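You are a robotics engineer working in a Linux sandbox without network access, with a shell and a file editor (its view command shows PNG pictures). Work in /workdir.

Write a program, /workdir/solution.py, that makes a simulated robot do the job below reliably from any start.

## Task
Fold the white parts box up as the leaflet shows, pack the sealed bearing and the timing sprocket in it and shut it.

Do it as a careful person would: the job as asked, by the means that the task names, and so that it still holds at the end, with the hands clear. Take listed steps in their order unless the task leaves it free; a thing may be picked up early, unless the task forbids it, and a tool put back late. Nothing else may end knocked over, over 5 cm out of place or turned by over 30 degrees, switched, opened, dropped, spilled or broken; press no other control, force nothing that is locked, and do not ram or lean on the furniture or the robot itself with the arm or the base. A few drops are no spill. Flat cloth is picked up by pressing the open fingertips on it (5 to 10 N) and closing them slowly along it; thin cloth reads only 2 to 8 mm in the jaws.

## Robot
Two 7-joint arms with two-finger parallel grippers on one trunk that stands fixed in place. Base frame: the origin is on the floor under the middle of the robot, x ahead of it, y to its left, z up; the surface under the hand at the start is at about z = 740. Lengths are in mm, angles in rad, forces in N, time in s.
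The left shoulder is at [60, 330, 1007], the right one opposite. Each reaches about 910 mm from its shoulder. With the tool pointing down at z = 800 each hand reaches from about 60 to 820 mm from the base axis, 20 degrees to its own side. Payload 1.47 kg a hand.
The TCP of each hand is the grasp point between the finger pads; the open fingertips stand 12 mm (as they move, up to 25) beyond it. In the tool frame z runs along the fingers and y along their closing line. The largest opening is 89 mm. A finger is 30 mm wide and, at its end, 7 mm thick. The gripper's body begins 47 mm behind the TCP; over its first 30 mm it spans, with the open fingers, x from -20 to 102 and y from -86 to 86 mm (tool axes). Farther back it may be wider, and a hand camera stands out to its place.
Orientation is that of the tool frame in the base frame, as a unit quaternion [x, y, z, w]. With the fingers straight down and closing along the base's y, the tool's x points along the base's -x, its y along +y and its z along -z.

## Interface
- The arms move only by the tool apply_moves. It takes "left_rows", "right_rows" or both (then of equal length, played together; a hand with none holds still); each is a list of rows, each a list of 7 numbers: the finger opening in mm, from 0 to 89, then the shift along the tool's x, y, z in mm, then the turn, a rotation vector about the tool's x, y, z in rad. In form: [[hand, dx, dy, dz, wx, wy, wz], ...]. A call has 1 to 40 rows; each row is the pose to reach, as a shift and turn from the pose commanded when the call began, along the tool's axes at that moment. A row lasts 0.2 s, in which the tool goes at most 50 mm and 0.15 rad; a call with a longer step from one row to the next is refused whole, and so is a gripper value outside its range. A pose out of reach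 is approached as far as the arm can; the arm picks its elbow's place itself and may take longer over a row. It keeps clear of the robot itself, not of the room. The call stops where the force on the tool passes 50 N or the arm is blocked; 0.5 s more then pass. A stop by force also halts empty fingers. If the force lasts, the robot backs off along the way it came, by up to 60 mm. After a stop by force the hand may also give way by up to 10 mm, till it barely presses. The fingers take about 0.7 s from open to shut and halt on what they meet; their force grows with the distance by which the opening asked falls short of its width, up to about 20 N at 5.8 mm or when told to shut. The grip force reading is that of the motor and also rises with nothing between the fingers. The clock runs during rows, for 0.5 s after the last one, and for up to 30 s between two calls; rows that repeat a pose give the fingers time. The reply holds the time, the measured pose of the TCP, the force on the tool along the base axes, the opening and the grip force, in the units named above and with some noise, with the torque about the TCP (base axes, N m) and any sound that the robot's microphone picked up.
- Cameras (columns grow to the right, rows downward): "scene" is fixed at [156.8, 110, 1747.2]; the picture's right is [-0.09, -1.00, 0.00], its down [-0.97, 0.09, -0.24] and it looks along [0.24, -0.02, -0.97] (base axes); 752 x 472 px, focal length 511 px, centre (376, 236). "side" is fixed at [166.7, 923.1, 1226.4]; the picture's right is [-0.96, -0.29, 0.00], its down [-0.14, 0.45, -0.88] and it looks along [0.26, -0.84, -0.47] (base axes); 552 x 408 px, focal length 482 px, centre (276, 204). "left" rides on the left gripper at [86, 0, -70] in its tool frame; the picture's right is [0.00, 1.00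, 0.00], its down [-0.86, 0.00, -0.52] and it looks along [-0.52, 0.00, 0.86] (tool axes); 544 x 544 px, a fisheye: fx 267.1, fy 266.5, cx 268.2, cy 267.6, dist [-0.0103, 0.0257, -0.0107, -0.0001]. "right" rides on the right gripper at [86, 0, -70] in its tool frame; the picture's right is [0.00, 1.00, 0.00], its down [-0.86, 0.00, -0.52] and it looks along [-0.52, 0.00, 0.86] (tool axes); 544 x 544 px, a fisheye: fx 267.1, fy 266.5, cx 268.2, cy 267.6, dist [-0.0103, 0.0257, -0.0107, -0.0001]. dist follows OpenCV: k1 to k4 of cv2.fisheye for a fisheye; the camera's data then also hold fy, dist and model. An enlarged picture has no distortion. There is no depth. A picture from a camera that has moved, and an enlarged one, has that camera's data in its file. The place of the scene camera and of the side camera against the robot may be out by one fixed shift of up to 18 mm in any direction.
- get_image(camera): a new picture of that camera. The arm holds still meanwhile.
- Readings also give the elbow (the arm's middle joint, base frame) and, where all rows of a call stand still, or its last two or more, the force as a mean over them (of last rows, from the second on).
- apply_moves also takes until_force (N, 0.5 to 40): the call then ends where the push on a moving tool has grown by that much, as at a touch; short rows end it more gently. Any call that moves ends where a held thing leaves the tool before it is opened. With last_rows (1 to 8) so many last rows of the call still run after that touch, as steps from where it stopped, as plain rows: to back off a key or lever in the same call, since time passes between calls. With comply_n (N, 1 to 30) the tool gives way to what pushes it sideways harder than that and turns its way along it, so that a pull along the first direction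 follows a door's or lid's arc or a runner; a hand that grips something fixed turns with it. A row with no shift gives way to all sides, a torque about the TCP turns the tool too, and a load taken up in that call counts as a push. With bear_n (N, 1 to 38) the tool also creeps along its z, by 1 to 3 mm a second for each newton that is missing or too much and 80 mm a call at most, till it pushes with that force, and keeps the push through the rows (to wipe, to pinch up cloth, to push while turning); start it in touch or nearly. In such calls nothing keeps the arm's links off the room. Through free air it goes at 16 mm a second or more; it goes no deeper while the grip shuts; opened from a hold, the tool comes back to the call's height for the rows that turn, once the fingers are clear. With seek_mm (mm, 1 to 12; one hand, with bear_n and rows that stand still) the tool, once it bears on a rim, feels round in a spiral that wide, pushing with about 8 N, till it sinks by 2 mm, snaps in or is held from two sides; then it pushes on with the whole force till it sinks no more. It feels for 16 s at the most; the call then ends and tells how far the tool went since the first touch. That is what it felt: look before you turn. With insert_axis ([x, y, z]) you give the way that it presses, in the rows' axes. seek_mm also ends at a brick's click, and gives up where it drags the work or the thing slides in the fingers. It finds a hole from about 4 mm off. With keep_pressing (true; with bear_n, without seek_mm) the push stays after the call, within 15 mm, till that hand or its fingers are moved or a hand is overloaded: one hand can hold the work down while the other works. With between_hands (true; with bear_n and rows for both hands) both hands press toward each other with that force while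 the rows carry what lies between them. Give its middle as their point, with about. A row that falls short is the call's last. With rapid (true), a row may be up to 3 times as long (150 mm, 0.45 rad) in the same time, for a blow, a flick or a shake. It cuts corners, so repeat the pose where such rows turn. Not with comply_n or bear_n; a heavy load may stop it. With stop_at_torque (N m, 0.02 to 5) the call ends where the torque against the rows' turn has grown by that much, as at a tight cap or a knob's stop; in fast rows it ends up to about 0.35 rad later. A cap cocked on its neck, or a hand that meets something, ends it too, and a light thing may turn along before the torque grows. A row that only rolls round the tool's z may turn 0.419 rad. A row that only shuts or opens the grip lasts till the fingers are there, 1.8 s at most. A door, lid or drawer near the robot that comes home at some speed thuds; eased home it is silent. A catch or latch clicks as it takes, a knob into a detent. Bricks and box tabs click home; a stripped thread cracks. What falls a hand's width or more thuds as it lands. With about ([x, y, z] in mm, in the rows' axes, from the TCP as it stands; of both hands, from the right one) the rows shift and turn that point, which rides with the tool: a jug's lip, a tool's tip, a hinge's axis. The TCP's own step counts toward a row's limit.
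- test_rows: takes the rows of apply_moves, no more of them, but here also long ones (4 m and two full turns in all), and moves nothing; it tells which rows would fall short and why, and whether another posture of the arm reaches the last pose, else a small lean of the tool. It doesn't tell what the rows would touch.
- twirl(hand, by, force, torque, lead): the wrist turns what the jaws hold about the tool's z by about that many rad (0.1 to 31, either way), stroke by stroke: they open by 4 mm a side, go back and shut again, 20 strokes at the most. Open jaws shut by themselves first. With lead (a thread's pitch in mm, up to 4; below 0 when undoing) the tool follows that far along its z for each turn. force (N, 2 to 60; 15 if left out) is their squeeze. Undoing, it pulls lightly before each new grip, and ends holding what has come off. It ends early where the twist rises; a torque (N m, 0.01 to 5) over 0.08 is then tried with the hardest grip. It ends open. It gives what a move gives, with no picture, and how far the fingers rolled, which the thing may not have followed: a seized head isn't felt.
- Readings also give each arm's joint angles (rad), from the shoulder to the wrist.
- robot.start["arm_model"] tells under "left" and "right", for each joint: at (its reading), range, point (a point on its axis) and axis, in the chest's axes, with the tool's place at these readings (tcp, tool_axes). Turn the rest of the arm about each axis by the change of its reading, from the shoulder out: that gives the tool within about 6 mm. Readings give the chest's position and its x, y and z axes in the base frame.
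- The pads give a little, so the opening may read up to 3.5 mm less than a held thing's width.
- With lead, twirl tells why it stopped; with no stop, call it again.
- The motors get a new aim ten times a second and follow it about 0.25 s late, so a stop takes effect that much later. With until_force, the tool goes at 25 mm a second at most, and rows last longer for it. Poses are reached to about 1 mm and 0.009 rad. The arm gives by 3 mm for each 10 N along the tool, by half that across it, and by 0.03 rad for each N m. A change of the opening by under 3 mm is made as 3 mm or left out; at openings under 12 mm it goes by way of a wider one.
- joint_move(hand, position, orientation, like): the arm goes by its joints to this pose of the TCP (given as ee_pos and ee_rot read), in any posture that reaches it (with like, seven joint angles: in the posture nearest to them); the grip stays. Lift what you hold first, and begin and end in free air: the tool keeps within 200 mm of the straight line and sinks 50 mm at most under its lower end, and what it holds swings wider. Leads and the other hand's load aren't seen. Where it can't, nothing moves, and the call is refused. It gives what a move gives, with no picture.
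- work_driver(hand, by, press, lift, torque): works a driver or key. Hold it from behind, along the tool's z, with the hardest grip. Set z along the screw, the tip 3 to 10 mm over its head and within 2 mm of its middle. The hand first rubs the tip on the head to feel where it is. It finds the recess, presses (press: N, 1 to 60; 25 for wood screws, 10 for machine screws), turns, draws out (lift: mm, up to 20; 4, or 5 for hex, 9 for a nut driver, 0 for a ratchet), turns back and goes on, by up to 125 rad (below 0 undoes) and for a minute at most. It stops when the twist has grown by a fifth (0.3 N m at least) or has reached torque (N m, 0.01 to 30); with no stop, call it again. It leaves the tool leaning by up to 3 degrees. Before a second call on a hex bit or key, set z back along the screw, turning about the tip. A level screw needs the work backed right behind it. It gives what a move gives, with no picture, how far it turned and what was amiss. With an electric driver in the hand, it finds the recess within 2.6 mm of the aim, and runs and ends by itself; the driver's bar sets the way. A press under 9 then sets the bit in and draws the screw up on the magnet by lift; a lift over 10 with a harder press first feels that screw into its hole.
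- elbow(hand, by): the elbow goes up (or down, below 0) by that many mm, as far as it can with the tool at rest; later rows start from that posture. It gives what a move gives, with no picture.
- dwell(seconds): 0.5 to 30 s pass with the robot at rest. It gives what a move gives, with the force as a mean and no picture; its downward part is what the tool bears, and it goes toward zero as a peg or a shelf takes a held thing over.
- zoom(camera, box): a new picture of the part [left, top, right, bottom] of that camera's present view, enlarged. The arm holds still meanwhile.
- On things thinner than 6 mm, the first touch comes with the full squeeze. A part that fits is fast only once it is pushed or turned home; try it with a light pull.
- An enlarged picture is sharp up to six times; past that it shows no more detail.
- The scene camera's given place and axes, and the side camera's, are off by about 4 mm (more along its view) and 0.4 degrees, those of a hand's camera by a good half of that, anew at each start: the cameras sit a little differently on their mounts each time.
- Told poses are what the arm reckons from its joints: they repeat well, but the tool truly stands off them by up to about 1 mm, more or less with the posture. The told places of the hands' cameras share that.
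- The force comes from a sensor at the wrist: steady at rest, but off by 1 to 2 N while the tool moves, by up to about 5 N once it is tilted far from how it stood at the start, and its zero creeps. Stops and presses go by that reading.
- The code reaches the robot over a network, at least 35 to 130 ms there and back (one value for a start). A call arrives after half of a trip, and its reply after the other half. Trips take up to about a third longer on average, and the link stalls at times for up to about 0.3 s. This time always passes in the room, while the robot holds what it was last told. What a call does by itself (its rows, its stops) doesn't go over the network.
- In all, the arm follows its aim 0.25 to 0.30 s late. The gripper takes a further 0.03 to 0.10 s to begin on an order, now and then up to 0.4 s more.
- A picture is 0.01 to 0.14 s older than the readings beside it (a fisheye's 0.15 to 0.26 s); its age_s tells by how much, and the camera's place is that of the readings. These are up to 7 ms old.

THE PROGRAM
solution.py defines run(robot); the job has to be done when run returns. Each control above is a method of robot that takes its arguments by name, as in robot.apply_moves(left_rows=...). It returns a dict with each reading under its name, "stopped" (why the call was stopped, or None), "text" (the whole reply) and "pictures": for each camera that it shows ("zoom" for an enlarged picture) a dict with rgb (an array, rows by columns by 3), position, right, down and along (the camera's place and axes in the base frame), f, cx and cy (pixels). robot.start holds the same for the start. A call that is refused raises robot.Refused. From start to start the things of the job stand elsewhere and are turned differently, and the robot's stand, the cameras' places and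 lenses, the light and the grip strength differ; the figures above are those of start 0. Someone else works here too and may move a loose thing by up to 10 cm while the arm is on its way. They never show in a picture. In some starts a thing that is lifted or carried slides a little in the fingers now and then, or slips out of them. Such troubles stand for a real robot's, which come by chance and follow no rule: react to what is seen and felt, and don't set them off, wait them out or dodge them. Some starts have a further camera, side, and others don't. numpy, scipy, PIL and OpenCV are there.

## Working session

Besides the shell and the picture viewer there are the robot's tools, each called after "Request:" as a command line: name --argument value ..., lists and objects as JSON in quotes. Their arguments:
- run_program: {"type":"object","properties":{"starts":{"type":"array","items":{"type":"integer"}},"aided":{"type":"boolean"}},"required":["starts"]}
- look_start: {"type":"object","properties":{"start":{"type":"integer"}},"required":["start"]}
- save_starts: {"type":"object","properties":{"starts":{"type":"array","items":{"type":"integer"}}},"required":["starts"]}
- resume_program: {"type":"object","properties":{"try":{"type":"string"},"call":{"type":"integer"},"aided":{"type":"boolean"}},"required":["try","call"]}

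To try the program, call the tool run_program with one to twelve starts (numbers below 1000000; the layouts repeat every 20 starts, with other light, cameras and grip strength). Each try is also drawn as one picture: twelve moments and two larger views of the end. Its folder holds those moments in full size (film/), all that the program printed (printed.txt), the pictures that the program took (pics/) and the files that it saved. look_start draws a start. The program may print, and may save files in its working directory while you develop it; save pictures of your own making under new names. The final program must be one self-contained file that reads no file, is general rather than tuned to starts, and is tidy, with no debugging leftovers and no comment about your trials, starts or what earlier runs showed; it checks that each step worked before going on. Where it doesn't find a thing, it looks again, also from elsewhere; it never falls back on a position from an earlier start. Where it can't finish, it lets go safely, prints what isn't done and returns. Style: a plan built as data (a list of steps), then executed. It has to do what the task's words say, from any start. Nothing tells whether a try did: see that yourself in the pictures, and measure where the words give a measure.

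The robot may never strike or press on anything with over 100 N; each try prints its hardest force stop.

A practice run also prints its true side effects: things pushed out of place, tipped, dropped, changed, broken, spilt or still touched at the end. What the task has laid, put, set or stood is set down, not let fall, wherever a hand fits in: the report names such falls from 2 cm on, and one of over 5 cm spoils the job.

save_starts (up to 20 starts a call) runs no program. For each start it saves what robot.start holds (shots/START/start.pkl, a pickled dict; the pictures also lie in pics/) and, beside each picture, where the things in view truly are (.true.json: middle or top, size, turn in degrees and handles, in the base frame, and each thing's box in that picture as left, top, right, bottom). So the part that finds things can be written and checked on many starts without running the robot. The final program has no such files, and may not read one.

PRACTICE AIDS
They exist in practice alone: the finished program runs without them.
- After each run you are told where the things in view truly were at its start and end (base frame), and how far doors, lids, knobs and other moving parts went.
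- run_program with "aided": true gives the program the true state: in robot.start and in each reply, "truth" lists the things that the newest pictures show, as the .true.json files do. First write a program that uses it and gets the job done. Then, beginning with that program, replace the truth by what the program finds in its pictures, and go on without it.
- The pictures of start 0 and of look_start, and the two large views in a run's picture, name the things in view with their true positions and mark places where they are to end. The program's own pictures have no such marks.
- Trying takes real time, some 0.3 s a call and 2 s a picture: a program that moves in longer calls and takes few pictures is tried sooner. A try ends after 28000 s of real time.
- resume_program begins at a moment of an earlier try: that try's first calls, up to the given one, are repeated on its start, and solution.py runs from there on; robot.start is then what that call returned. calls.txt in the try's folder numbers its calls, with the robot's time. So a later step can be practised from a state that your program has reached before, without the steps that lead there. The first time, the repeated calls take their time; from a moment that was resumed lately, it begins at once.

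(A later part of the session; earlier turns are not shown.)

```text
truly, parts that move: white parts box left side turns from 90 (shut) to 0 (open) degrees: 0 at the start, 0 to 144.9 on the way, 89.2 at the end; white parts box left back ear turns from 90 (shut) to 0 (open) degrees: 0 at the start, -24.1 to 170.5 on the way, 88.5 at the end; white parts box back wall turns from 90 (shut) to 0 (open) degrees: -0 at the start, -0.1 to 89.3 on the way, 25.2 at the end; white parts box inner wall turns from 90 (shut) to 0 (open) degrees: 0 at the start, 0 to 108.4 on the way, 89.7 at the end; white parts box left front ear turns from 90 (shut) to 0 (open) degrees: -0 at the start, -24.2 to 170.5 on the way, 89.6 at the end; white parts box wall top turns from 90 (shut) to 0 (open) degrees: -0 at the start, -0 to 98.2 on the way, 89.5 at the end; white parts box front wall turns from 90 (shut) to 0 (open) degrees: -0 at the start, -0 to 90.7 on the way, 89.4 at the end; white parts box left lid wing turns from 90 (shut) to 0 (open) degrees: 0 at the start, 0 to 171.5 on the way, 97.8 at the end
Could not pack the bearing: the bearing cannot be found.
Not done: pack the bearing; pack the sprocket; shut the lid

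start 75: the program ran to its end; ended at 1111 s after 629 calls; force stops 0; side effects: none; picture: runs/066_start75/film.png
truly, at the start (base frame, mm): white parts box middle [406.0, 133.0, 741.0], turned -5.0 degrees; sealed bearing middle [494.0, -111.0, 749.0], turned -134.0 degrees; white parts box inside top [407.0, 134.0, 743.0], turned -5.0 degrees; timing sprocket middle [576.0, -114.0, 750.0], turned 164.0 degrees; white parts box inner wall middle [391.0, -41.0, 741.0], turned to 0.0 degrees (shut 90.0, open 0.0); white parts box right front ear middle [507.0, 6.0, 741.0], turned to -0.0 degrees (shut 90.0, open 0.0); white parts box wall top middle [393.0, -13.0, 741.0], turned to -0.0 degrees (shut 90.0, open 0.0); white parts box front wall middle [396.0, 16.0, 741.0], turned to -0.0 degrees (shut 90.0, open 0.0); white parts box left side middle [295.0, 143.0, 741.0], turned to 0.0 degrees (shut 90.0, open 0.0); white parts box back wall middle [417.0, 250.0, 741.0], turned to -0.0 degrees (shut 90.0, open 0.0); white parts box left front ear middle [284.0, 26.0, 741.0], turned to -0.0 degrees (shut 90.0, open 0.0); white parts box left back ear middle [305.0, 259.0, 741.0], turned to 0.0 degrees (shut 90.0, open 0.0); white parts box right side middle [518.0, 123.0, 741.0], turned to 0.0 degrees (shut 90.0, open 0.0); white parts box right back ear middle [528.0, 239.0, 741.0], turned to 0.0 degrees (shut 90.0, open 0.0); white parts box lid middle [427.0, 361.0, 741.0], turned to 0.0 degrees (shut 90.0, open 0.0); white parts box left lid wing middle [326.0, 374.0, 741.0], turned to 0.0 degrees (shut 90.0, open 0.0)
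truly, at the end (base frame, mm): white parts box middle [452.0, -94.0, 741.0], turned 1.0 degrees; sealed bearing middle [417.0, -95.0, 752.0], turned -110.0 degrees; white parts box inside top [452.0, -92.0, 743.0], turned 1.0 degrees; timing sprocket middle [486.0, -93.0, 753.0], turned 180.0 degrees; white parts box wall top middle [454.0, -182.0, 793.0], turned to 89.9 degrees (shut 90.0, open 0.0); white parts box left front ear middle [397.0, -183.0, 767.0], turned to 89.6 degrees (shut 90.0, open 0.0); white parts box front wall middle [454.0, -186.0, 767.0], turned to 89.4 degrees (shut 90.0, open 0.0); white parts box inner wall middle [454.0, -179.0, 767.0], turned to 89.3 degrees (shut 90.0, open 0.0); white parts box lid flap middle [454.0, -174.0, 768.0], turned to 86.3 degrees (shut 90.0, open 0.0); white parts box lid middle [452.0, -87.0, 791.0], turned to 93.4 degrees (shut 90.0, open 0.0); white parts box left lid wing middle [373.0, -91.0, 771.0], turned to 97.7 degrees (shut 90.0, open 0.0); white parts box left side middle [366.0, -96.0, 767.0], turned to 89.5 degrees (shut 90.0, open 0.0); white parts box right front ear middle [512.0, -181.0, 767.0], turned to 89.6 degrees (shut 90.0, open 0.0); white parts box right lid wing middle [532.0, -88.0, 771.0], turned to 97.8 degrees (shut 90.0, open 0.0); white parts box left back ear middle [392.0, -7.0, 767.0], turned to 89.4 degrees (shut 90.0, open 0.0); white parts box right side middle [539.0, -92.0, 767.0], turned to 89.4 degrees (shut 90.0, open 0.0)
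truly, parts that move: white parts box inner wall turns from 90 (shut) to 0 (open) degrees: 0 at the start, 0 to 109.1 on the way, 89.3 at the end; white parts box right front ear turns from 90 (shut) to 0 (open) degrees: -0 at the start, -21.9 to 169.6 on the way, 89.6 at the end; white parts box wall top turns from 90 (shut) to 0 (open) degrees: -0 at the start, -0 to 98.2 on the way, 89.9 at the end; white parts box front wall turns from 90 (shut) to 0 (open) degrees: -0 at the start, -0 to 90.7 on the way, 89.4 at the end; white parts box left side turns from 90 (shut) to 0 (open) degrees: 0 at the start, 0 to 145.6 on the way, 89.5 at the end; white parts box back wall turns from 90 (shut) to 0 (open) degrees: -0 at the start, -0.2 to 89.3 on the way, 87.6 at the end; white parts box left front ear turns from 90 (shut) to 0 (open) degrees: -0 at the start, -26.2 to 171.1 on the way, 89.6 at the end; white parts box left back ear turns from 90 (shut) to 0 (open) degrees: 0 at the start, -26.2 to 169 on the way, 89.4 at the end
The box is folded, packed and shut.

start 76: the program ran to its end; ended at 1242 s after 686 calls; force stops 0; side effects: none; picture: runs/066_start76/film.png
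truly, at the start (base frame, mm): white parts box middle [564.0, 100.0, 741.0], turned -2.0 degrees; sealed bearing middle [410.0, -139.0, 749.0], turned -41.0 degrees; white parts box inside top [564.0, 102.0, 743.0], turned -2.0 degrees; timing sprocket middle [536.0, -243.0, 750.0], turned -106.0 degrees; white parts box left side middle [452.0, 103.0, 741.0], turned to 0.0 degrees (shut 90.0, open 0.0); white parts box left back ear middle [456.0, 220.0, 741.0], turned to 0.0 degrees (shut 90.0, open 0.0); white parts box left front ear middle [449.0, -14.0, 741.0], turned to -0.0 degrees (shut 90.0, open 0.0); white parts box back wall middle [568.0, 217.0, 741.0], turned to -0.0 degrees (shut 90.0, open 0.0); white parts box inner wall middle [559.0, -75.0, 741.0], turned to 0.0 degrees (shut 90.0, open 0.0); white parts box front wall middle [561.0, -17.0, 741.0], turned to -0.0 degrees (shut 90.0, open 0.0); white parts box wall top middle [560.0, -46.0, 741.0], turned to -0.0 degrees (shut 90.0, open 0.0); white parts box left lid wing middle [469.0, 335.0, 741.0], turned to 0.0 degrees (shut 90.0, open 0.0); white parts box right side middle [676.0, 96.0, 741.0], turned to 0.0 degrees (shut 90.0, open 0.0); white parts box lid middle [571.0, 329.0, 741.0], turned to 0.0 degrees (shut 90.0, open 0.0); white parts box right back ear middle [680.0, 213.0, 741.0], turned to 0.0 degrees (shut 90.0, open 0.0); white parts box right front ear middle [673.0, -21.0, 741.0], turned to -0.0 degrees (shut 90.0, open 0.0)
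truly, at the end (base frame, mm): white parts box middle [481.0, -96.0, 741.0], turned 0.0 degrees; sealed bearing middle [447.0, -93.0, 752.0], turned 21.0 degrees; white parts box inside top [481.0, -95.0, 743.0], turned 0.0 degrees; timing sprocket middle [515.0, -93.0, 753.0], turned -46.0 degrees; white parts box wall top middle [481.0, -185.0, 793.0], turned to 89.3 degrees (shut 90.0, open 0.0); white parts box lid flap middle [481.0, -6.0, 960.0], turned to 65.0 degrees (shut 90.0, open 0.0); white parts box left front ear middle [423.0, -185.0, 767.0], turned to 89.6 degrees (shut 90.0, open 0.0); white parts box front wall middle [481.0, -188.0, 767.0], turned to 89.4 degrees (shut 90.0, open 0.0); white parts box inner wall middle [481.0, -181.0, 767.0], turned to 89.8 degrees (shut 90.0, open 0.0); white parts box left lid wing middle [402.0, 2.0, 868.0], turned to 96.2 degrees (shut 90.0, open 0.0); white parts box lid middle [481.0, 21.0, 866.0], turned to 45.8 degrees (shut 90.0, open 0.0); white parts box left side middle [394.0, -96.0, 767.0], turned to 89.2 degrees (shut 90.0, open 0.0); white parts box right front ear middle [538.0, -185.0, 767.0], turned to 89.6 degrees (shut 90.0, open 0.0); white parts box right lid wing middle [561.0, 1.0, 868.0], turned to 97.8 degrees (shut 90.0, open 0.0); white parts box right side middle [568.0, -97.0, 767.0], turned to 89.2 degrees (shut 90.0, open 0.0); white parts box left back ear middle [423.0, -7.0, 767.0], turned to 89.1 degrees (shut 90.0, open 0.0)
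truly, parts that move: white parts box left side turns from 90 (shut) to 0 (open) degrees: 0 at the start, 0 to 145.5 on the way, 89.2 at the end; white parts box left back ear turns from 90 (shut) to 0 (open) degrees: 0 at the start, -25.9 to 170.3 on the way, 89.1 at the end; white parts box left front ear turns from 90 (shut) to 0 (open) degrees: -0 at the start, -25.9 to 169.8 on the way, 89.6 at the end; white parts box back wall turns from 90 (shut) to 0 (open) degrees: -0 at the start, -1.3 to 89.2 on the way, 49.1 at the end; white parts box inner wall turns from 90 (shut) to 0 (open) degrees: 0 at the start, 0 to 108.7 on the way, 89.8 at the end; white parts box front wall turns from 90 (shut) to 0 (open) degrees: -0 at the start, -0 to 90.7 on the way, 89.4 at the end; white parts box wall top turns from 90 (shut) to 0 (open) degrees: -0 at the start, -0 to 98.2 on the way, 89.3 at the end; white parts box left lid wing turns from 90 (shut) to 0 (open) degrees: 0 at the start, 0 to 169.8 on the way, 96.2 at the end
Could not shut the lid: its check does not hold.
Not done: shut the lid

start 77: the program ran to its end; ended at 1115 s after 632 calls; force stops 0; side effects: none; picture: runs/066_start77/film.png
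truly, at the start (base frame, mm): white parts box middle [504.0, 113.0, 741.0], turned -19.0 degrees; sealed bearing middle [416.0, -100.0, 749.0], turned -39.0 degrees; white parts box inside top [505.0, 115.0, 743.0], turned -19.0 degrees; timing sprocket middle [602.0, -87.0, 750.0], turned -48.0 degrees; white parts box inner wall middle [447.0, -52.0, 741.0], turned to 0.0 degrees (shut 90.0, open 0.0); white parts box wall top middle [456.0, -25.0, 741.0], turned to -0.0 degrees (shut 90.0, open 0.0); white parts box front wall middle [466.0, 2.0, 741.0], turned to -0.0 degrees (shut 90.0, open 0.0); white parts box left side middle [398.0, 150.0, 741.0], turned to 0.0 degrees (shut 90.0, open 0.0); white parts box right front ear middle [571.0, -35.0, 741.0], turned to -0.0 degrees (shut 90.0, open 0.0); white parts box left back ear middle [437.0, 260.0, 741.0], turned to 0.0 degrees (shut 90.0, open 0.0); white parts box left front ear middle [360.0, 39.0, 741.0], turned to -0.0 degrees (shut 90.0, open 0.0); white parts box back wall middle [543.0, 224.0, 741.0], turned to -0.0 degrees (shut 90.0, open 0.0); white parts box left lid wing middle [485.0, 366.0, 741.0], turned to 0.0 degrees (shut 90.0, open 0.0); white parts box lid middle [580.0, 329.0, 741.0], turned to 0.0 degrees (shut 90.0, open 0.0); white parts box right side middle [610.0, 76.0, 741.0], turned to 0.0 degrees (shut 90.0, open 0.0); white parts box right back ear middle [649.0, 186.0, 741.0], turned to 0.0 degrees (shut 90.0, open 0.0)
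truly, at the end (base frame, mm): white parts box middle [482.0, -93.0, 741.0], turned -1.0 degrees; sealed bearing middle [447.0, -93.0, 752.0], turned 16.0 degrees; white parts box inside top [482.0, -92.0, 743.0], turned -1.0 degrees; timing sprocket middle [516.0, -94.0, 753.0], turned -40.0 degrees; white parts box wall top middle [481.0, -182.0, 793.0], turned to 89.8 degrees (shut 90.0, open 0.0); white parts box left front ear middle [424.0, -181.0, 767.0], turned to 89.6 degrees (shut 90.0, open 0.0); white parts box front wall middle [481.0, -185.0, 767.0], turned to 89.4 degrees (shut 90.0, open 0.0); white parts box lid flap middle [481.0, -174.0, 769.0], turned to 86.6 degrees (shut 90.0, open 0.0); white parts box inner wall middle [481.0, -178.0, 767.0], turned to 89.4 degrees (shut 90.0, open 0.0); white parts box lid middle [482.0, -86.0, 791.0], turned to 93.1 degrees (shut 90.0, open 0.0); white parts box left lid wing middle [402.0, -89.0, 771.0], turned to 96.7 degrees (shut 90.0, open 0.0); white parts box left side middle [395.0, -93.0, 767.0], turned to 89.4 degrees (shut 90.0, open 0.0); white parts box right front ear middle [539.0, -182.0, 767.0], turned to 89.6 degrees (shut 90.0, open 0.0); white parts box right lid wing middle [561.0, -90.0, 772.0], turned to 97.7 degrees (shut 90.0, open 0.0); white parts box right side middle [569.0, -94.0, 767.0], turned to 89.4 degrees (shut 90.0, open 0.0); white parts box left back ear middle [424.0, -4.0, 767.0], turned to 89.4 degrees (shut 90.0, open 0.0)
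truly, parts that move: white parts box inner wall turns from 90 (shut) to 0 (open) degrees: 0 at the start, 0 to 102 on the way, 89.4 at the end; white parts box wall top turns from 90 (shut) to 0 (open) degrees: -0 at the start, -0 to 98.1 on the way, 89.8 at the end; white parts box front wall turns from 90 (shut) to 0 (open) degrees: -0 at the start, -0 to 90.7 on the way, 89.4 at the end; white parts box left side turns from 90 (shut) to 0 (open) degrees: 0 at the start, 0 to 144.4 on the way, 89.4 at the end; white parts box right front ear turns from 90 (shut) to 0 (open) degrees: -0 at the start, -22.1 to 172 on the way, 89.6 at the end; white parts box left back ear turns from 90 (shut) to 0 (open) degrees: 0 at the start, -22.8 to 172 on the way, 89.4 at the end; white parts box left front ear turns from 90 (shut) to 0 (open) degrees: -0 at the start, -22.8 to 168.6 on the way, 89.6 at the end; white parts box back wall turns from 90 (shut) to 0 (open) degrees: -0 at the start, -0.1 to 89.9 on the way, 87.6 at the end
The box is folded, packed and shut.

start 78: the program ran to its end; ended at 1040 s after 614 calls; force stops 0; side effects: none; picture: runs/066_start78/film.png
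truly, at the start (base frame, mm): white parts box middle [508.0, 129.0, 741.0], turned -11.0 degrees; sealed bearing middle [589.0, -173.0, 749.0], turned -23.0 degrees; white parts box inside top [508.0, 130.0, 743.0], turned -11.0 degrees; timing sprocket middle [460.0, -121.0, 750.0], turned 37.0 degrees; white parts box left side middle [398.0, 151.0, 741.0], turned to 0.0 degrees (shut 90.0, open 0.0); white parts box left back ear middle [421.0, 265.0, 741.0], turned to 0.0 degrees (shut 90.0, open 0.0); white parts box back wall middle [531.0, 244.0, 741.0], turned to -0.0 degrees (shut 90.0, open 0.0); white parts box left front ear middle [374.0, 36.0, 741.0], turned to -0.0 degrees (shut 90.0, open 0.0); white parts box front wall middle [484.0, 14.0, 741.0], turned to -0.0 degrees (shut 90.0, open 0.0); white parts box left lid wing middle [454.0, 377.0, 741.0], turned to 0.0 degrees (shut 90.0, open 0.0); white parts box wall top middle [479.0, -15.0, 741.0], turned to -0.0 degrees (shut 90.0, open 0.0); white parts box inner wall middle [473.0, -42.0, 741.0], turned to 0.0 degrees (shut 90.0, open 0.0); white parts box right side middle [618.0, 106.0, 741.0], turned to 0.0 degrees (shut 90.0, open 0.0); white parts box lid middle [553.0, 353.0, 741.0], turned to 0.0 degrees (shut 90.0, open 0.0); white parts box right back ear middle [641.0, 221.0, 741.0], turned to 0.0 degrees (shut 90.0, open 0.0); white parts box right front ear middle [594.0, -9.0, 741.0], turned to -0.0 degrees (shut 90.0, open 0.0)
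truly, at the end (base frame, mm): white parts box middle [482.0, -89.0, 741.0], turned -1.0 degrees; sealed bearing middle [627.0, -216.0, 749.0], turned -24.0 degrees; white parts box inside top [482.0, -87.0, 743.0], turned -1.0 degrees; timing sprocket middle [406.0, -268.0, 750.0], turned 37.0 degrees; white parts box lid flap middle [485.0, 234.0, 823.0], turned to 0.3 degrees (shut 90.0, open 0.0); white parts box left lid wing middle [404.0, 130.0, 808.0], turned to 95.9 degrees (shut 90.0, open 0.0); white parts box wall top middle [481.0, -178.0, 793.0], turned to 89.9 degrees (shut 90.0, open 0.0); white parts box left front ear middle [424.0, -177.0, 767.0], turned to 89.6 degrees (shut 90.0, open 0.0); white parts box lid middle [484.0, 132.0, 788.0], turned to -1.4 degrees (shut 90.0, open 0.0); white parts box front wall middle [481.0, -181.0, 767.0], turned to 89.4 degrees (shut 90.0, open 0.0); white parts box inner wall middle [481.0, -174.0, 767.0], turned to 89.3 degrees (shut 90.0, open 0.0); white parts box left side middle [395.0, -88.0, 767.0], turned to 89.4 degrees (shut 90.0, open 0.0); white parts box right front ear middle [539.0, -178.0, 767.0], turned to 89.6 degrees (shut 90.0, open 0.0); white parts box right lid wing middle [586.0, 134.0, 789.0], turned to -0.0 degrees (shut 90.0, open 0.0); white parts box right side middle [569.0, -90.0, 767.0], turned to 89.3 degrees (shut 90.0, open 0.0); white parts box left back ear middle [425.0, 0.0, 767.0], turned to 88.4 degrees (shut 90.0, open 0.0)
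truly, parts that move: white parts box left side turns from 90 (shut) to 0 (open) degrees: 0 at the start, 0 to 144 on the way, 89.4 at the end; white parts box left back ear turns from 90 (shut) to 0 (open) degrees: 0 at the start, -21.7 to 170.7 on the way, 88.4 at the end; white parts box back wall turns from 90 (shut) to 0 (open) degrees: -0 at the start, -0.1 to 89.3 on the way, 20.5 at the end; white parts box left front ear turns from 90 (shut) to 0 (open) degrees: -0 at the start, -21.7 to 170.6 on the way, 89.6 at the end; white parts box front wall turns from 90 (shut) to 0 (open) degrees: -0 at the start, -0 to 90.7 on the way, 89.4 at the end; white parts box left lid wing turns from 90 (shut) to 0 (open) degrees: 0 at the start, 0 to 168.6 on the way, 95.9 at the end; white parts box wall top turns from 90 (shut) to 0 (open) degrees: -0 at the start, -0 to 98.1 on the way, 89.9 at the end; white parts box inner wall turns from 90 (shut) to 0 (open) degrees: 0 at the start, 0 to 108.7 on the way, 89.3 at the end
Could not fold the far wing: the card's edge is not where it was seen.
Not done: fold the far wing; fold the flap; crease the lid; pack the bearing; pack the sprocket; shut the lid

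start 79: the program ran to its end; ended at 1092 s after 615 calls; force stops 0; side effects: none; picture: runs/066_start79/film.png
truly, at the start (base frame, mm): white parts box middle [501.0, 184.0, 741.0], turned 40.0 degrees; sealed bearing middle [444.0, -60.0, 749.0], turned 78.0 degrees; white parts box inside top [500.0, 185.0, 743.0], turned 40.0 degrees; timing sprocket middle [652.0, -184.0, 750.0], turned -47.0 degrees; white parts box left front ear middle [490.0, 22.0, 741.0], turned to -0.0 degrees (shut 90.0, open 0.0); white parts box inner wall middle [613.0, 49.0, 741.0], turned to -0.0 degrees (shut 90.0, open 0.0); white parts box wall top middle [595.0, 71.0, 741.0], turned to -0.0 degrees (shut 90.0, open 0.0); white parts box back wall middle [427.0, 274.0, 741.0], turned to -0.0 degrees (shut 90.0, open 0.0); white parts box left back ear middle [341.0, 202.0, 741.0], turned to 0.0 degrees (shut 90.0, open 0.0); white parts box front wall middle [576.0, 94.0, 741.0], turned to -0.0 degrees (shut 90.0, open 0.0); white parts box left side middle [415.0, 112.0, 741.0], turned to 0.0 degrees (shut 90.0, open 0.0); white parts box lid middle [355.0, 361.0, 741.0], turned to -0.0 degrees (shut 90.0, open 0.0); white parts box left lid wing middle [274.0, 298.0, 741.0], turned to 0.0 degrees (shut 90.0, open 0.0); white parts box right back ear middle [513.0, 345.0, 741.0], turned to 0.0 degrees (shut 90.0, open 0.0); white parts box right side middle [588.0, 255.0, 741.0], turned to -0.0 degrees (shut 90.0, open 0.0); white parts box right lid wing middle [432.0, 428.0, 741.0], turned to 0.0 degrees (shut 90.0, open 0.0)
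truly, at the end (base frame, mm): white parts box middle [483.0, -91.0, 741.0], turned 1.0 degrees; sealed bearing middle [448.0, -92.0, 752.0], turned 133.0 degrees; white parts box inside top [483.0, -89.0, 743.0], turned 1.0 degrees; timing sprocket middle [517.0, -91.0, 753.0], turned -40.0 degrees; white parts box wall top middle [484.0, -180.0, 793.0], turned to 89.9 degrees (shut 90.0, open 0.0); white parts box left front ear middle [426.0, -180.0, 767.0], turned to 89.6 degrees (shut 90.0, open 0.0); white parts box front wall middle [484.0, -183.0, 767.0], turned to 89.4 degrees (shut 90.0, open 0.0); white parts box lid flap middle [484.0, -171.0, 769.0], turned to 86.6 degrees (shut 90.0, open 0.0); white parts box inner wall middle [484.0, -176.0, 767.0], turned to 89.3 degrees (shut 90.0, open 0.0); white parts box lid middle [483.0, -84.0, 791.0], turned to 93.2 degrees (shut 90.0, open 0.0); white parts box left lid wing middle [403.0, -88.0, 771.0], turned to 96.7 degrees (shut 90.0, open 0.0); white parts box left side middle [396.0, -92.0, 767.0], turned to 89.4 degrees (shut 90.0, open 0.0); white parts box right front ear middle [541.0, -179.0, 767.0], turned to 89.6 degrees (shut 90.0, open 0.0); white parts box right lid wing middle [562.0, -86.0, 771.0], turned to 97.8 degrees (shut 90.0, open 0.0); white parts box right side middle [569.0, -90.0, 767.0], turned to 89.4 degrees (shut 90.0, open 0.0); white parts box left back ear middle [424.0, -3.0, 767.0], turned to 89.5 degrees (shut 90.0, open 0.0)
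truly, parts that move: white parts box left front ear turns from 90 (shut) to 0 (open) degrees: -0 at the start, -25.8 to 169.5 on the way, 89.6 at the end; white parts box inner wall turns from 90 (shut) to 0 (open) degrees: -0 at the start, -0 to 108.2 on the way, 89.3 at the end; white parts box wall top turns from 90 (shut) to 0 (open) degrees: -0 at the start, -0.1 to 98.1 on the way, 89.9 at the end; white parts box back wall turns from 90 (shut) to 0 (open) degrees: -0 at the start, -1 to 89.9 on the way, 87.6 at the end; white parts box left back ear turns from 90 (shut) to 0 (open) degrees: 0 at the start, -25.8 to 171 on the way, 89.5 at the end; white parts box front wall turns from 90 (shut) to 0 (open) degrees: -0 at the start, -0 to 90.7 on the way, 89.4 at the end; white parts box left side turns from 90 (shut) to 0 (open) degrees: 0 at the start, 0 to 145.4 on the way, 89.4 at the end; white parts box lid turns from 90 (shut) to 0 (open) degrees: -0 at the start, -1.9 to 93.2 on the way, 93.2 at the end
The box is folded, packed and shut.

start 60: the program ran to its end; ended at 1137 s after 628 calls; force stops 0; side effects: none; picture: runs/066_start60/film.png
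truly, at the start (base frame, mm): white parts box middle [485.0, 130.0, 741.0], turned 24.0 degrees; sealed bearing middle [465.0, -147.0, 749.0], turned -23.0 degrees; white parts box inside top [484.0, 132.0, 743.0], turned 24.0 degrees; timing sprocket middle [294.0, -72.0, 750.0], turned 38.0 degrees; white parts box left front ear middle [429.0, -22.0, 741.0], turned to -0.0 degrees (shut 90.0, open 0.0); white parts box inner wall middle [555.0, -30.0, 741.0], turned to 0.0 degrees (shut 90.0, open 0.0); white parts box back wall middle [438.0, 238.0, 741.0], turned to -0.0 degrees (shut 90.0, open 0.0); white parts box wall top middle [544.0, -4.0, 741.0], turned to -0.0 degrees (shut 90.0, open 0.0); white parts box front wall middle [532.0, 23.0, 741.0], turned to -0.0 degrees (shut 90.0, open 0.0); white parts box right back ear middle [540.0, 282.0, 741.0], turned to 0.0 degrees (shut 90.0, open 0.0); white parts box lid middle [393.0, 340.0, 741.0], turned to 0.0 degrees (shut 90.0, open 0.0); white parts box left back ear middle [335.0, 192.0, 741.0], turned to 0.0 degrees (shut 90.0, open 0.0); white parts box right side middle [588.0, 175.0, 741.0], turned to 0.0 degrees (shut 90.0, open 0.0); white parts box right lid wing middle [485.0, 384.0, 741.0], turned to 0.0 degrees (shut 90.0, open 0.0); white parts box left side middle [382.0, 85.0, 741.0], turned to 0.0 degrees (shut 90.0, open 0.0); white parts box left lid wing middle [298.0, 302.0, 741.0], turned to 0.0 degrees (shut 90.0, open 0.0)
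truly, at the end (base frame, mm): white parts box middle [451.0, -96.0, 741.0], turned 1.0 degrees; sealed bearing middle [416.0, -97.0, 752.0], turned 49.0 degrees; white parts box inside top [451.0, -94.0, 743.0], turned 1.0 degrees; timing sprocket middle [486.0, -97.0, 753.0], turned 36.0 degrees; white parts box wall top middle [452.0, -184.0, 793.0], turned to 89.3 degrees (shut 90.0, open 0.0); white parts box left front ear middle [394.0, -185.0, 767.0], turned to 89.6 degrees (shut 90.0, open 0.0); white parts box front wall middle [452.0, -188.0, 767.0], turned to 89.4 degrees (shut 90.0, open 0.0); white parts box lid flap middle [452.0, -176.0, 769.0], turned to 86.6 degrees (shut 90.0, open 0.0); white parts box inner wall middle [452.0, -180.0, 767.0], turned to 89.9 degrees (shut 90.0, open 0.0); white parts box lid middle [451.0, -89.0, 791.0], turned to 93.1 degrees (shut 90.0, open 0.0); white parts box left lid wing middle [371.0, -93.0, 771.0], turned to 96.6 degrees (shut 90.0, open 0.0); white parts box left side middle [364.0, -97.0, 767.0], turned to 89.4 degrees (shut 90.0, open 0.0); white parts box right front ear middle [509.0, -184.0, 767.0], turned to 89.6 degrees (shut 90.0, open 0.0); white parts box right lid wing middle [530.0, -91.0, 772.0], turned to 97.8 degrees (shut 90.0, open 0.0); white parts box right side middle [538.0, -95.0, 767.0], turned to 89.4 degrees (shut 90.0, open 0.0); white parts box left back ear middle [392.0, -8.0, 767.0], turned to 89.5 degrees (shut 90.0, open 0.0)
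truly, parts that move: white parts box left front ear turns from 90 (shut) to 0 (open) degrees: -0 at the start, -25.6 to 170.6 on the way, 89.6 at the end; white parts box inner wall turns from 90 (shut) to 0 (open) degrees: 0 at the start, 0 to 109 on the way, 89.9 at the end; white parts box back wall turns from 90 (shut) to 0 (open) degrees: -0 at the start, -0.1 to 89.5 on the way, 87.6 at the end; white parts box wall top turns from 90 (shut) to 0 (open) degrees: -0 at the start, -0 to 98.1 on the way, 89.3 at the end; white parts box front wall turns from 90 (shut) to 0 (open) degrees: -0 at the start, -0 to 90.7 on the way, 89.4 at the end; white parts box right back ear turns from 90 (shut) to 0 (open) degrees: 0 at the start, -19.2 to 171.6 on the way, 89.5 at the end; white parts box lid turns from 90 (shut) to 0 (open) degrees: 0 at the start, -1.7 to 93.1 on the way, 93.1 at the end; white parts box left back ear turns from 90 (shut) to 0 (open) degrees: 0 at the start, -25.5 to 169.9 on the way, 89.5 at the end
The box is folded, packed and shut.

start 64: the program ran to its end; ended at 1086 s after 602 calls; force stops 0; side effects: none; picture: runs/066_start64/film.png
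truly, at the start (base frame, mm): white parts box middle [394.0, 109.0, 741.0], turned -4.0 degrees; sealed bearing middle [436.0, -235.0, 749.0], turned -146.0 degrees; white parts box inside top [395.0, 111.0, 743.0], turned -4.0 degrees; timing sprocket middle [522.0, -245.0, 750.0], turned 61.0 degrees; white parts box inner wall middle [384.0, -65.0, 741.0], turned to 0.0 degrees (shut 90.0, open 0.0); white parts box wall top middle [386.0, -37.0, 741.0], turned to -0.0 degrees (shut 90.0, open 0.0); white parts box back wall middle [402.0, 226.0, 741.0], turned to -0.0 degrees (shut 90.0, open 0.0); white parts box right side middle [506.0, 102.0, 741.0], turned to 0.0 degrees (shut 90.0, open 0.0); white parts box right back ear middle [513.0, 219.0, 741.0], turned to 0.0 degrees (shut 90.0, open 0.0); white parts box front wall middle [387.0, -8.0, 741.0], turned to -0.0 degrees (shut 90.0, open 0.0); white parts box right front ear middle [499.0, -15.0, 741.0], turned to -0.0 degrees (shut 90.0, open 0.0); white parts box left side middle [283.0, 116.0, 741.0], turned to -0.0 degrees (shut 90.0, open 0.0); white parts box left back ear middle [290.0, 232.0, 741.0], turned to 0.0 degrees (shut 90.0, open 0.0); white parts box lid middle [409.0, 338.0, 741.0], turned to 0.0 degrees (shut 90.0, open 0.0); white parts box left front ear middle [275.0, -2.0, 741.0], turned to -0.0 degrees (shut 90.0, open 0.0); white parts box right lid wing middle [511.0, 335.0, 741.0], turned to 0.0 degrees (shut 90.0, open 0.0)
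truly, at the end (base frame, mm): white parts box middle [450.0, -96.0, 741.0], turned 0.0 degrees; sealed bearing middle [415.0, -97.0, 752.0], turned -91.0 degrees; white parts box inside top [450.0, -94.0, 743.0], turned 0.0 degrees; timing sprocket middle [483.0, -97.0, 753.0], turned 147.0 degrees; white parts box wall top middle [450.0, -185.0, 793.0], turned to 89.7 degrees (shut 90.0, open 0.0); white parts box left front ear middle [393.0, -184.0, 767.0], turned to 89.6 degrees (shut 90.0, open 0.0); white parts box front wall middle [450.0, -188.0, 767.0], turned to 89.4 degrees (shut 90.0, open 0.0); white parts box lid flap middle [450.0, -176.0, 769.0], turned to 86.4 degrees (shut 90.0, open 0.0); white parts box inner wall middle [450.0, -181.0, 767.0], turned to 89.5 degrees (shut 90.0, open 0.0); white parts box lid middle [450.0, -89.0, 791.0], turned to 93.3 degrees (shut 90.0, open 0.0); white parts box left lid wing middle [371.0, -92.0, 771.0], turned to 97.2 degrees (shut 90.0, open 0.0); white parts box left side middle [364.0, -96.0, 767.0], turned to 89.5 degrees (shut 90.0, open 0.0); white parts box right front ear middle [507.0, -185.0, 767.0], turned to 89.6 degrees (shut 90.0, open 0.0); white parts box right lid wing middle [530.0, -92.0, 771.0], turned to 97.8 degrees (shut 90.0, open 0.0); white parts box right side middle [537.0, -96.0, 767.0], turned to 89.4 degrees (shut 90.0, open 0.0); white parts box left back ear middle [393.0, -7.0, 767.0], turned to 89.4 degrees (shut 90.0, open 0.0)
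truly, parts that move: white parts box inner wall turns from 90 (shut) to 0 (open) degrees: 0 at the start, 0 to 103.5 on the way, 89.5 at the end; white parts box wall top turns from 90 (shut) to 0 (open) degrees: -0 at the start, -0 to 98.1 on the way, 89.7 at the end; white parts box back wall turns from 90 (shut) to 0 (open) degrees: -0 at the start, -0.1 to 89.9 on the way, 87.6 at the end; white parts box right side turns from 90 (shut) to 0 (open) degrees: 0 at the start, 0 to 143.6 on the way, 89.4 at the end; white parts box right back ear turns from 90 (shut) to 0 (open) degrees: 0 at the start, -20.5 to 171.2 on the way, 89.5 at the end; white parts box front wall turns from 90 (shut) to 0 (open) degrees: -0 at the start, -0 to 90.7 on the way, 89.4 at the end; white parts box right front ear turns from 90 (shut) to 0 (open) degrees: -0 at the start, -20.6 to 170.8 on the way, 89.6 at the end; white parts box left side turns from 90 (shut) to 0 (open) degrees: -0 at the start, -0 to 145.4 on the way, 89.5 at the end
The box is folded, packed and shut.
```

View /workdir/runs/066_start73/film.png

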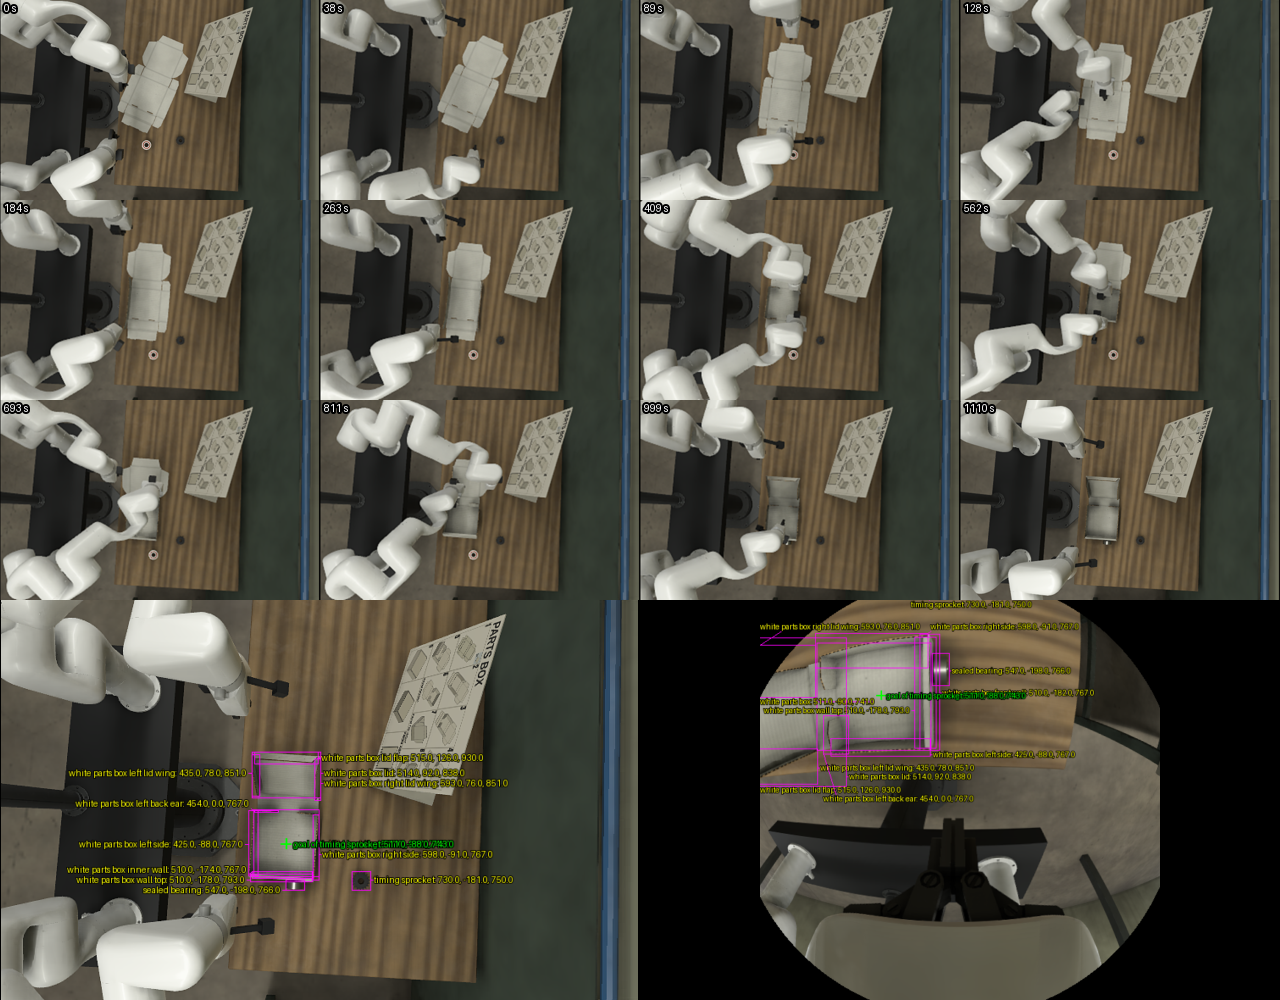

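```bash
cd /workdir; ls runs/066_start73 runs/066_start76 runs/066_start78; for s in 73 76 78; do ls runs/066_start$s/pics | wc -l; done; tail -70 runs/066_start73/calls.txt | cut -c1-220; cat dev/dbg.py
```

```text
runs/066_start73:
calls.txt
film
film.png
pics
printed.txt
solution.py

runs/066_start76:
calls.txt
film
film.png
pics
printed.txt
solution.py

runs/066_start78:
calls.txt
film
film.png
pics
printed.txt
solution.py
210
208
176
552 1025.1 s apply_moves
553 1025.3 s get_image
554 1025.4 s get_image
555 1026.9 s apply_moves
556 1029.2 s apply_moves
557 1030.7 s apply_moves
558 1030.9 s get_image
559 1031.0 s get_image
560 1032.5 s apply_moves
561 1033.4 s apply_moves
562 1034.6 s apply_moves
563 1035.9 s apply_moves
564 1036.1 s get_image
565 1036.2 s get_image
566 1038.0 s apply_moves
567 1040.4 s apply_moves
568 1041.7 s apply_moves
569 1043.4 s joint_move
570 1044.5 s apply_moves
571 1046.6 s apply_moves
572 1048.1 s apply_moves
573 1048.3 s get_image
574 1049.2 s apply_moves
575 1050.3 s apply_moves
576 1052.4 s apply_moves
577 1054.7 s apply_moves
578 1056.2 s apply_moves
579 1056.4 s get_image
580 1056.5 s get_image
581 1058.7 s apply_moves
582 1061.8 s apply_moves
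583 1063.3 s apply_moves
584 1064.9 s joint_move
585 1066.0 s apply_moves
586 1066.1 s get_image
587 1066.3 s get_image
588 1067.7 s apply_moves
589 1068.6 s apply_moves
590 1070.5 s apply_moves
591 1071.8 s apply_moves
592 1071.9 s get_image
593 1072.1 s get_image
594 1073.8 s apply_moves
595 1076.1 s apply_moves
596 1077.4 s apply_moves
597 1079.2 s joint_move
598 1080.3 s apply_moves
599 1082.5 s apply_moves
600 1084.0 s apply_moves
601 1084.1 s get_image
602 1085.1 s apply_moves
603 1086.2 s apply_moves
604 1089.5 s apply_moves
605 1091.8 s apply_moves
606 1094.1 s apply_moves
607 1095.9 s joint_move
608 1097.0 s apply_moves
609 1097.2 s get_image
610 1097.3 s get_image
611 1099.5 s apply_moves
612 1102.6 s apply_moves
613 1104.1 s apply_moves
614 1104.2 s get_image
615 1104.4 s get_image
616 1105.8 s apply_moves
617 1106.7 s apply_moves
618 1107.9 s apply_moves
619 1109.2 s apply_moves
620 1109.4 s get_image
621 1109.5 s get_image


import pickle,zlib
np.set_printoptions(precision=1, suppress=True, linewidth=220)
SCORES={}; TRUTH={}; FRESH=set(); REC=[]; STATE={}; CUR={'step':'','job':None}
TN={'near side':'left side','far side':'right side','near front ear':'left front ear','far front ear':'right front ear','near back ear':'left back ear','far back ear':'right back ear','front wall':'front wall','wall top':'wall top','inner wall':'inner wall','back wall':'back wall','lid':'lid','near wing':'left lid wing','far wing':'right lid wing','flap':'lid flap'}
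SHORT=dict(zip(TN,'S- S+ Ef- Ef+ Eb- Eb+ F T I B L W- W+ P'.split()))
PN={'bearing':'sealed bearing','sprocket':'timing sprocket'}
OUT=[]
def say(*a,loud=False):
    t=' '.join(f'{x:.1f}' if isinstance(x,float) else str(x) for x in a)
    with open('log.txt','a') as f: f.write(t+'\n')
    if loud: print(t[:200])
def LOG(tag,*a):
    if tag=='STEP':
        CUR['step']=a[0]; say(f"== {a[0]} t={CUR['job'].rig.reading['clock']:.0f} call={CUR['calls']}"); snapshot()
    elif tag=='TROUBLE': say('TROUBLE',CUR['step'],':',*a,loud=True)
    else: say('  ',tag,*a)
def snapshot():
    j=CUR['job']
    STATE[CUR['step']]=(CUR['calls'],zlib.compress(pickle.dumps(dict(aim=j.rig.aim,zero=j.rig.zero,clicks=j.rig.clicks,cams={h:(c.mount,c.tint) for h,c in j.cameras.items()},box=j.box and j.box.numbers(),spot=j.spot and j.spot.numbers(),parts=j.parts,tabs=j.tabs_home,packed=j.packed,bench=j.bench and (j.bench.inside.clip(-100,100).astype(np.int8),j.bench.room.clip(0,120).astype(np.int8))))))
    pickle.dump(STATE,open('state.pkl','wb'))
_note=Rig.note; _check=Rig.check; _jinit=Job.__init__; _views=Job.views; _track=track; _confirm=Job.confirm; _survey=survey; _cal=calibrate; _look=Job.look
CUR['calls']=0
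def note(s,r):
    CUR['calls']+=1
    for l in r.get('text','').split('\n'):
        if l and not l.startswith(('clock','left_','right_','chest','stops so far','left joints','right joints','taken')) and 'as was asked' not in l and 'f, cx and cy' not in l: say('  MSG',l[:200])
    tr=r.get('truth')
    if tr and r.get('pictures'):
        if isinstance(tr,dict): tr=tr['things']
        for t in tr:
            n=t['name'].replace('white parts box','').strip() or 'box'
            TRUTH[n]=t; FRESH.add(n)
    return _note(s,r)
def check(s,r,hands):
    try: _check(s,r,hands)
    except Failed:
        b=CUR['job'].box
        for h in hands: say('  FAIL',h,b.local(s.pose(h)) if b else '',s.pose(h),s.force(h),np.array(s.reading[h+'_joint angles']))
        raise
def jinit(s,robot):
    _jinit(s,robot); CUR['job']=s
    if 'RESUME' in globals():
        import base64
        step,(calls,d)=pickle.loads(base64.b64decode(RESUME)); d=pickle.loads(zlib.decompress(d)); CUR['calls']=calls
        s.rig.aim,s.rig.zero,s.rig.clicks,s.parts=d['aim'],d['zero'],d['clicks'],d['parts']
        for h,(m,t) in d['cams'].items(): s.cameras[h].mount[:]=m; s.cameras[h].tint=t
        s.box=Box.of(d['box']); s.spot=Box.of(d['spot'])
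        k=[p.what for p in PLAN].index(globals().get('FROM',step)); del PLAN[:k]; s.bench=Bench.__new__(Bench); s.bench.grid=bench_grid((500,0),(440,720),4,TABLE_Z); s.bench.inside,s.bench.room=(x.astype(float) for x in d['bench']); s.packed=d['packed']; s.tabs_home=d.get('tabs',False)
    if 'UNTIL' in globals(): del PLAN[[p.what for p in PLAN].index(UNTIL)+1:]
def true_box(old):
    T=TRUTH
    if 'box' not in FRESH: return None
    yaw=T['box']['yaw']
    n=[(k,p) for k,p in {'front wall':(0,-91.5),'back wall':(0,91.5),'left side':(-86.5,0),'right side':(86.5,0)}.items() if k in FRESH]
    ax=[np.degrees(np.arctan2(T[k]['axis'][1],T[k]['axis'][0])) for k,_ in n]
    ax=[(a-yaw+45)%90-45+yaw for a in ax]; yaw=np.mean(ax+[yaw])
    o=np.mean([np.array(T[k]['pivot'][:2])-rot_z(yaw)[:2,:2]@p for k,p in n]+[T['box']['centre'][:2]],0)
    return Box(*o,yaw,{k:T[v]['now'] if v in FRESH else old.folds[k] for k,v in TN.items()})
def angles(b,fresh=True):
    return ' '.join(f"{SHORT[k]}{'=' if TN[k] in FRESH or not fresh else '?'}{b.folds[k]:.0f}" for k in TN if abs(b.folds[k])>.6)
def views(s,hands=HANDS):
    FRESH.clear(); v=_views(s,hands); t=s.box and true_box(s.box)
    REC.append(dict(step=CUR['step'],t=s.rig.reading['clock'],hands=list(hands),pics=[dict(x.picture,rgb=cv2.imencode('.png',np.asarray(x.picture['rgb']))[1]) for x in v],mounts=[x.mount.copy() for x in v],tints=[x.camera.tint for x in v],
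        box=s.box and s.box.numbers(),true=t and t.numbers(),fresh=[k for k in TN if TN[k] in FRESH],parts={k:TRUTH[n]['centre'] for k,n in PN.items() if n in FRESH},kind=''))
    with open('looks.pkl','ab') as f:
        if len(REC)>1: pickle.dump(REC[-2],f)
    return v
def track(views,box,before,expected):
    REC[-1].update(kind='look',expected=expected,before=before)
    b=_track(views,box,before,expected); t=true_box(box.folded(expected))
    if t:
        say('   true',t.numbers()[:3],angles(t),*[f"{k[0]}{t.local(TRUTH[n]['centre'])}" for k,n in PN.items() if n in FRESH],'tilt',TRUTH['box']['tilt'])
        if USE_TRUTH: return t
    if b:
        say('   seen',b.numbers()[:3],angles(b,False),f'agree {agreement(views,b):.2f}')
        if t:
            e=(b.numbers()-t.numbers()); bad={SHORT[k]:round(x) for k,x in zip(NAMES[1:],e[3:]) if abs(x)>4 and TN[k] in FRESH}
            if bad or abs(e[:3]).max()>2: say('   VISION ERR',e[:3],bad)
    else: say('   LOST')
    with open('last.pkl','wb') as f: pickle.dump(REC[-1],f)
    return b
def confirm(s,hands):
    v=s.views(hands); REC[-1]['kind']='confirm'; a=agreement(v,s.box); t=true_box(s.box)
    moved=t and np.linalg.norm(t.origin-s.box.origin)
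    say('   confirm',f'{a:.2f}','moved',moved)
    if (moved or 0)>8 if USE_TRUTH else a<(0.3 if s.attempt else 0.52): raise Failed('the box has been moved')
def after(f):
    def g(job):
        f(job); t=true_box(job.box); say('   got',job.box.numbers()[:3],'true',t and t.numbers()[:3],'spot',job.spot.origin[0],job.parts,*[c.mount for c in job.cameras.values()])
        if USE_TRUTH and t: job.box=t
    return g
for p in PLAN:
    if p.act in (survey,calibrate): p.act=after(p.act)
def PEEK(job,tag):
    rig,b=job.rig,job.box; t=None
    if PEEKS and (PEEKS is True or any(k in CUR['step'] for k in PEEKS)):
        FRESH.clear(); rig.note(rig.robot.get_image(camera='side' if 'side' in rig.robot.start.get('pictures',{}) else 'scene')); t=true_box(b)
    say('  ',tag,'|',*[f"{h[0].upper()} {b.local(rig.pose(h))} F{rig.force(h)@b.axes} w{rig.width(h):.0f}" for h in HANDS],'|',*((angles(t),b.local(t.origin)[:2],TRUTH['box']['tilt']) if t else ()))
def look(s,*a):
    _look(s,*a); say('   parts',*[f"{k[0]}{s.box.local(np.r_[p,0])[:2]}" for k,p in s.parts.items()],sorted(s.packed))
Job.look=look; Rig.note=note; Rig.check=check; Job.__init__=jinit; Job.views=views; Job.confirm=confirm
_run=run
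def run(robot):
    try: _run(robot)
    finally:
        with open('looks.pkl','ab') as f:
            if REC: pickle.dump(REC[-1],f)
        say('END t=',CUR['job'].rig.reading['clock'])
```

```bash
cd /workdir; sed -n 505,552p runs/066_start73/calls.txt | cut -c1-220; ls runs/066_start73/pics | tail -70 | tr '\n' ' '; cat runs/066_start73/printed.txt | head; grep -l "left the tool\|slipped" runs/*/log.txt
```

```text
505 949.1 s apply_moves
506 951.4 s apply_moves
507 953.3 s apply_moves
508 954.6 s apply_moves
509 955.9 s apply_moves
510 959.8 s apply_moves
511 963.1 s apply_moves
512 965.2 s apply_moves
513 966.4 s apply_moves
514 967.4 s apply_moves
515 968.7 s apply_moves
516 971.8 s apply_moves
517 974.7 s apply_moves
518 974.9 s get_image
519 975.0 s get_image
520 978.7 s apply_moves
521 981.0 s apply_moves
522 982.3 s apply_moves
523 984.6 s apply_moves
524 986.1 s apply_moves
525 986.2 s get_image
526 987.6 s apply_moves
527 989.7 s apply_moves
528 989.8 s get_image
529 991.8 s apply_moves
530 993.1 s apply_moves
531 995.5 s apply_moves
532 996.5 s apply_moves
533 998.6 s apply_moves
534 1000.3 s apply_moves
535 1001.2 s apply_moves
536 1002.1 s apply_moves
537 1003.6 s apply_moves
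538 1005.9 s apply_moves
539 1007.2 s apply_moves
540 1007.4 s get_image
541 1007.5 s get_image
542 1009.2 s apply_moves
543 1011.5 s apply_moves
544 1012.8 s apply_moves
545 1015.0 s apply_moves
546 1016.7 s apply_moves
547 1016.8 s get_image
548 1017.8 s apply_moves
549 1018.9 s apply_moves
550 1021.3 s apply_moves
551 1023.6 s apply_moves
552 1025.1 s apply_moves
515_left.json 515_left.png 516_right.json 516_right.png 521_left.json 521_left.png 522_right.json 522_right.png 551_left.json 551_left.png 552_right.json 552_right.png 557_right.json 557_right.png 558_left.json 558_left.png 574_left.json 574_left.png 575_right.json 575_right.png 581_right.json 581_right.png 584_left.json 584_left.png 597_left.json 597_left.png 598_right.json 598_right.png 604_right.json 604_right.png 610_left.json 610_left.png 611_right.json 611_right.png 615_left.json 615_left.png 616_right.json 616_right.png 621_left.json 621_left.png 622_right.json 622_right.png 630_right.json 630_right.png 637_left.json 637_left.png 638_right.json 638_right.png 644_left.json 644_left.png 645_right.json 645_right.png 650_left.json 650_left.png 651_right.json 651_right.png 659_right.json 659_right.png 667_left.json 667_left.png 668_right.json 668_right.png 672_left.json 672_left.png 673_right.json 673_right.png 679_left.json 679_left.png 680_right.json 680_right.png Could not pack the bearing: the bearing cannot be found.
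Not done: pack the bearing; pack the sprocket; shut the lid
runs/052_start13/log.txt
runs/052_start5/log.txt
runs/052_start8/log.txt
runs/053_start13/log.txt
runs/053_start14/log.txt
runs/053_start2/log.txt
runs/053_start5/log.txt
runs/054_start10/log.txt
runs/054_start11/log.txt
runs/054_start13/log.txt
runs/054_start14/log.txt
runs/054_start2/log.txt
runs/054_start6/log.txt
runs/054_start9/log.txt
runs/055_start20/log.txt
runs/055_start21/log.txt
runs/055_start23/log.txt
runs/055_start24/log.txt
runs/055_start27/log.txt
runs/055_start28/log.txt
runs/055_start33/log.txt
runs/055_start35/log.txt
runs/055_start36/log.txt
runs/055_start37/log.txt
runs/055_start38/log.txt
runs/055_start39/log.txt
runs/061_start40/log.txt
runs/061_start41/log.txt
runs/061_start42/log.txt
runs/061_start43/log.txt
runs/061_start44/log.txt
runs/061_start45/log.txt
runs/061_start46/log.txt
runs/061_start49/log.txt
runs/061_start50/log.txt
runs/061_start51/log.txt
runs/061_start52/log.txt
runs/061_start54/log.txt
runs/064_start52/log.txt
```

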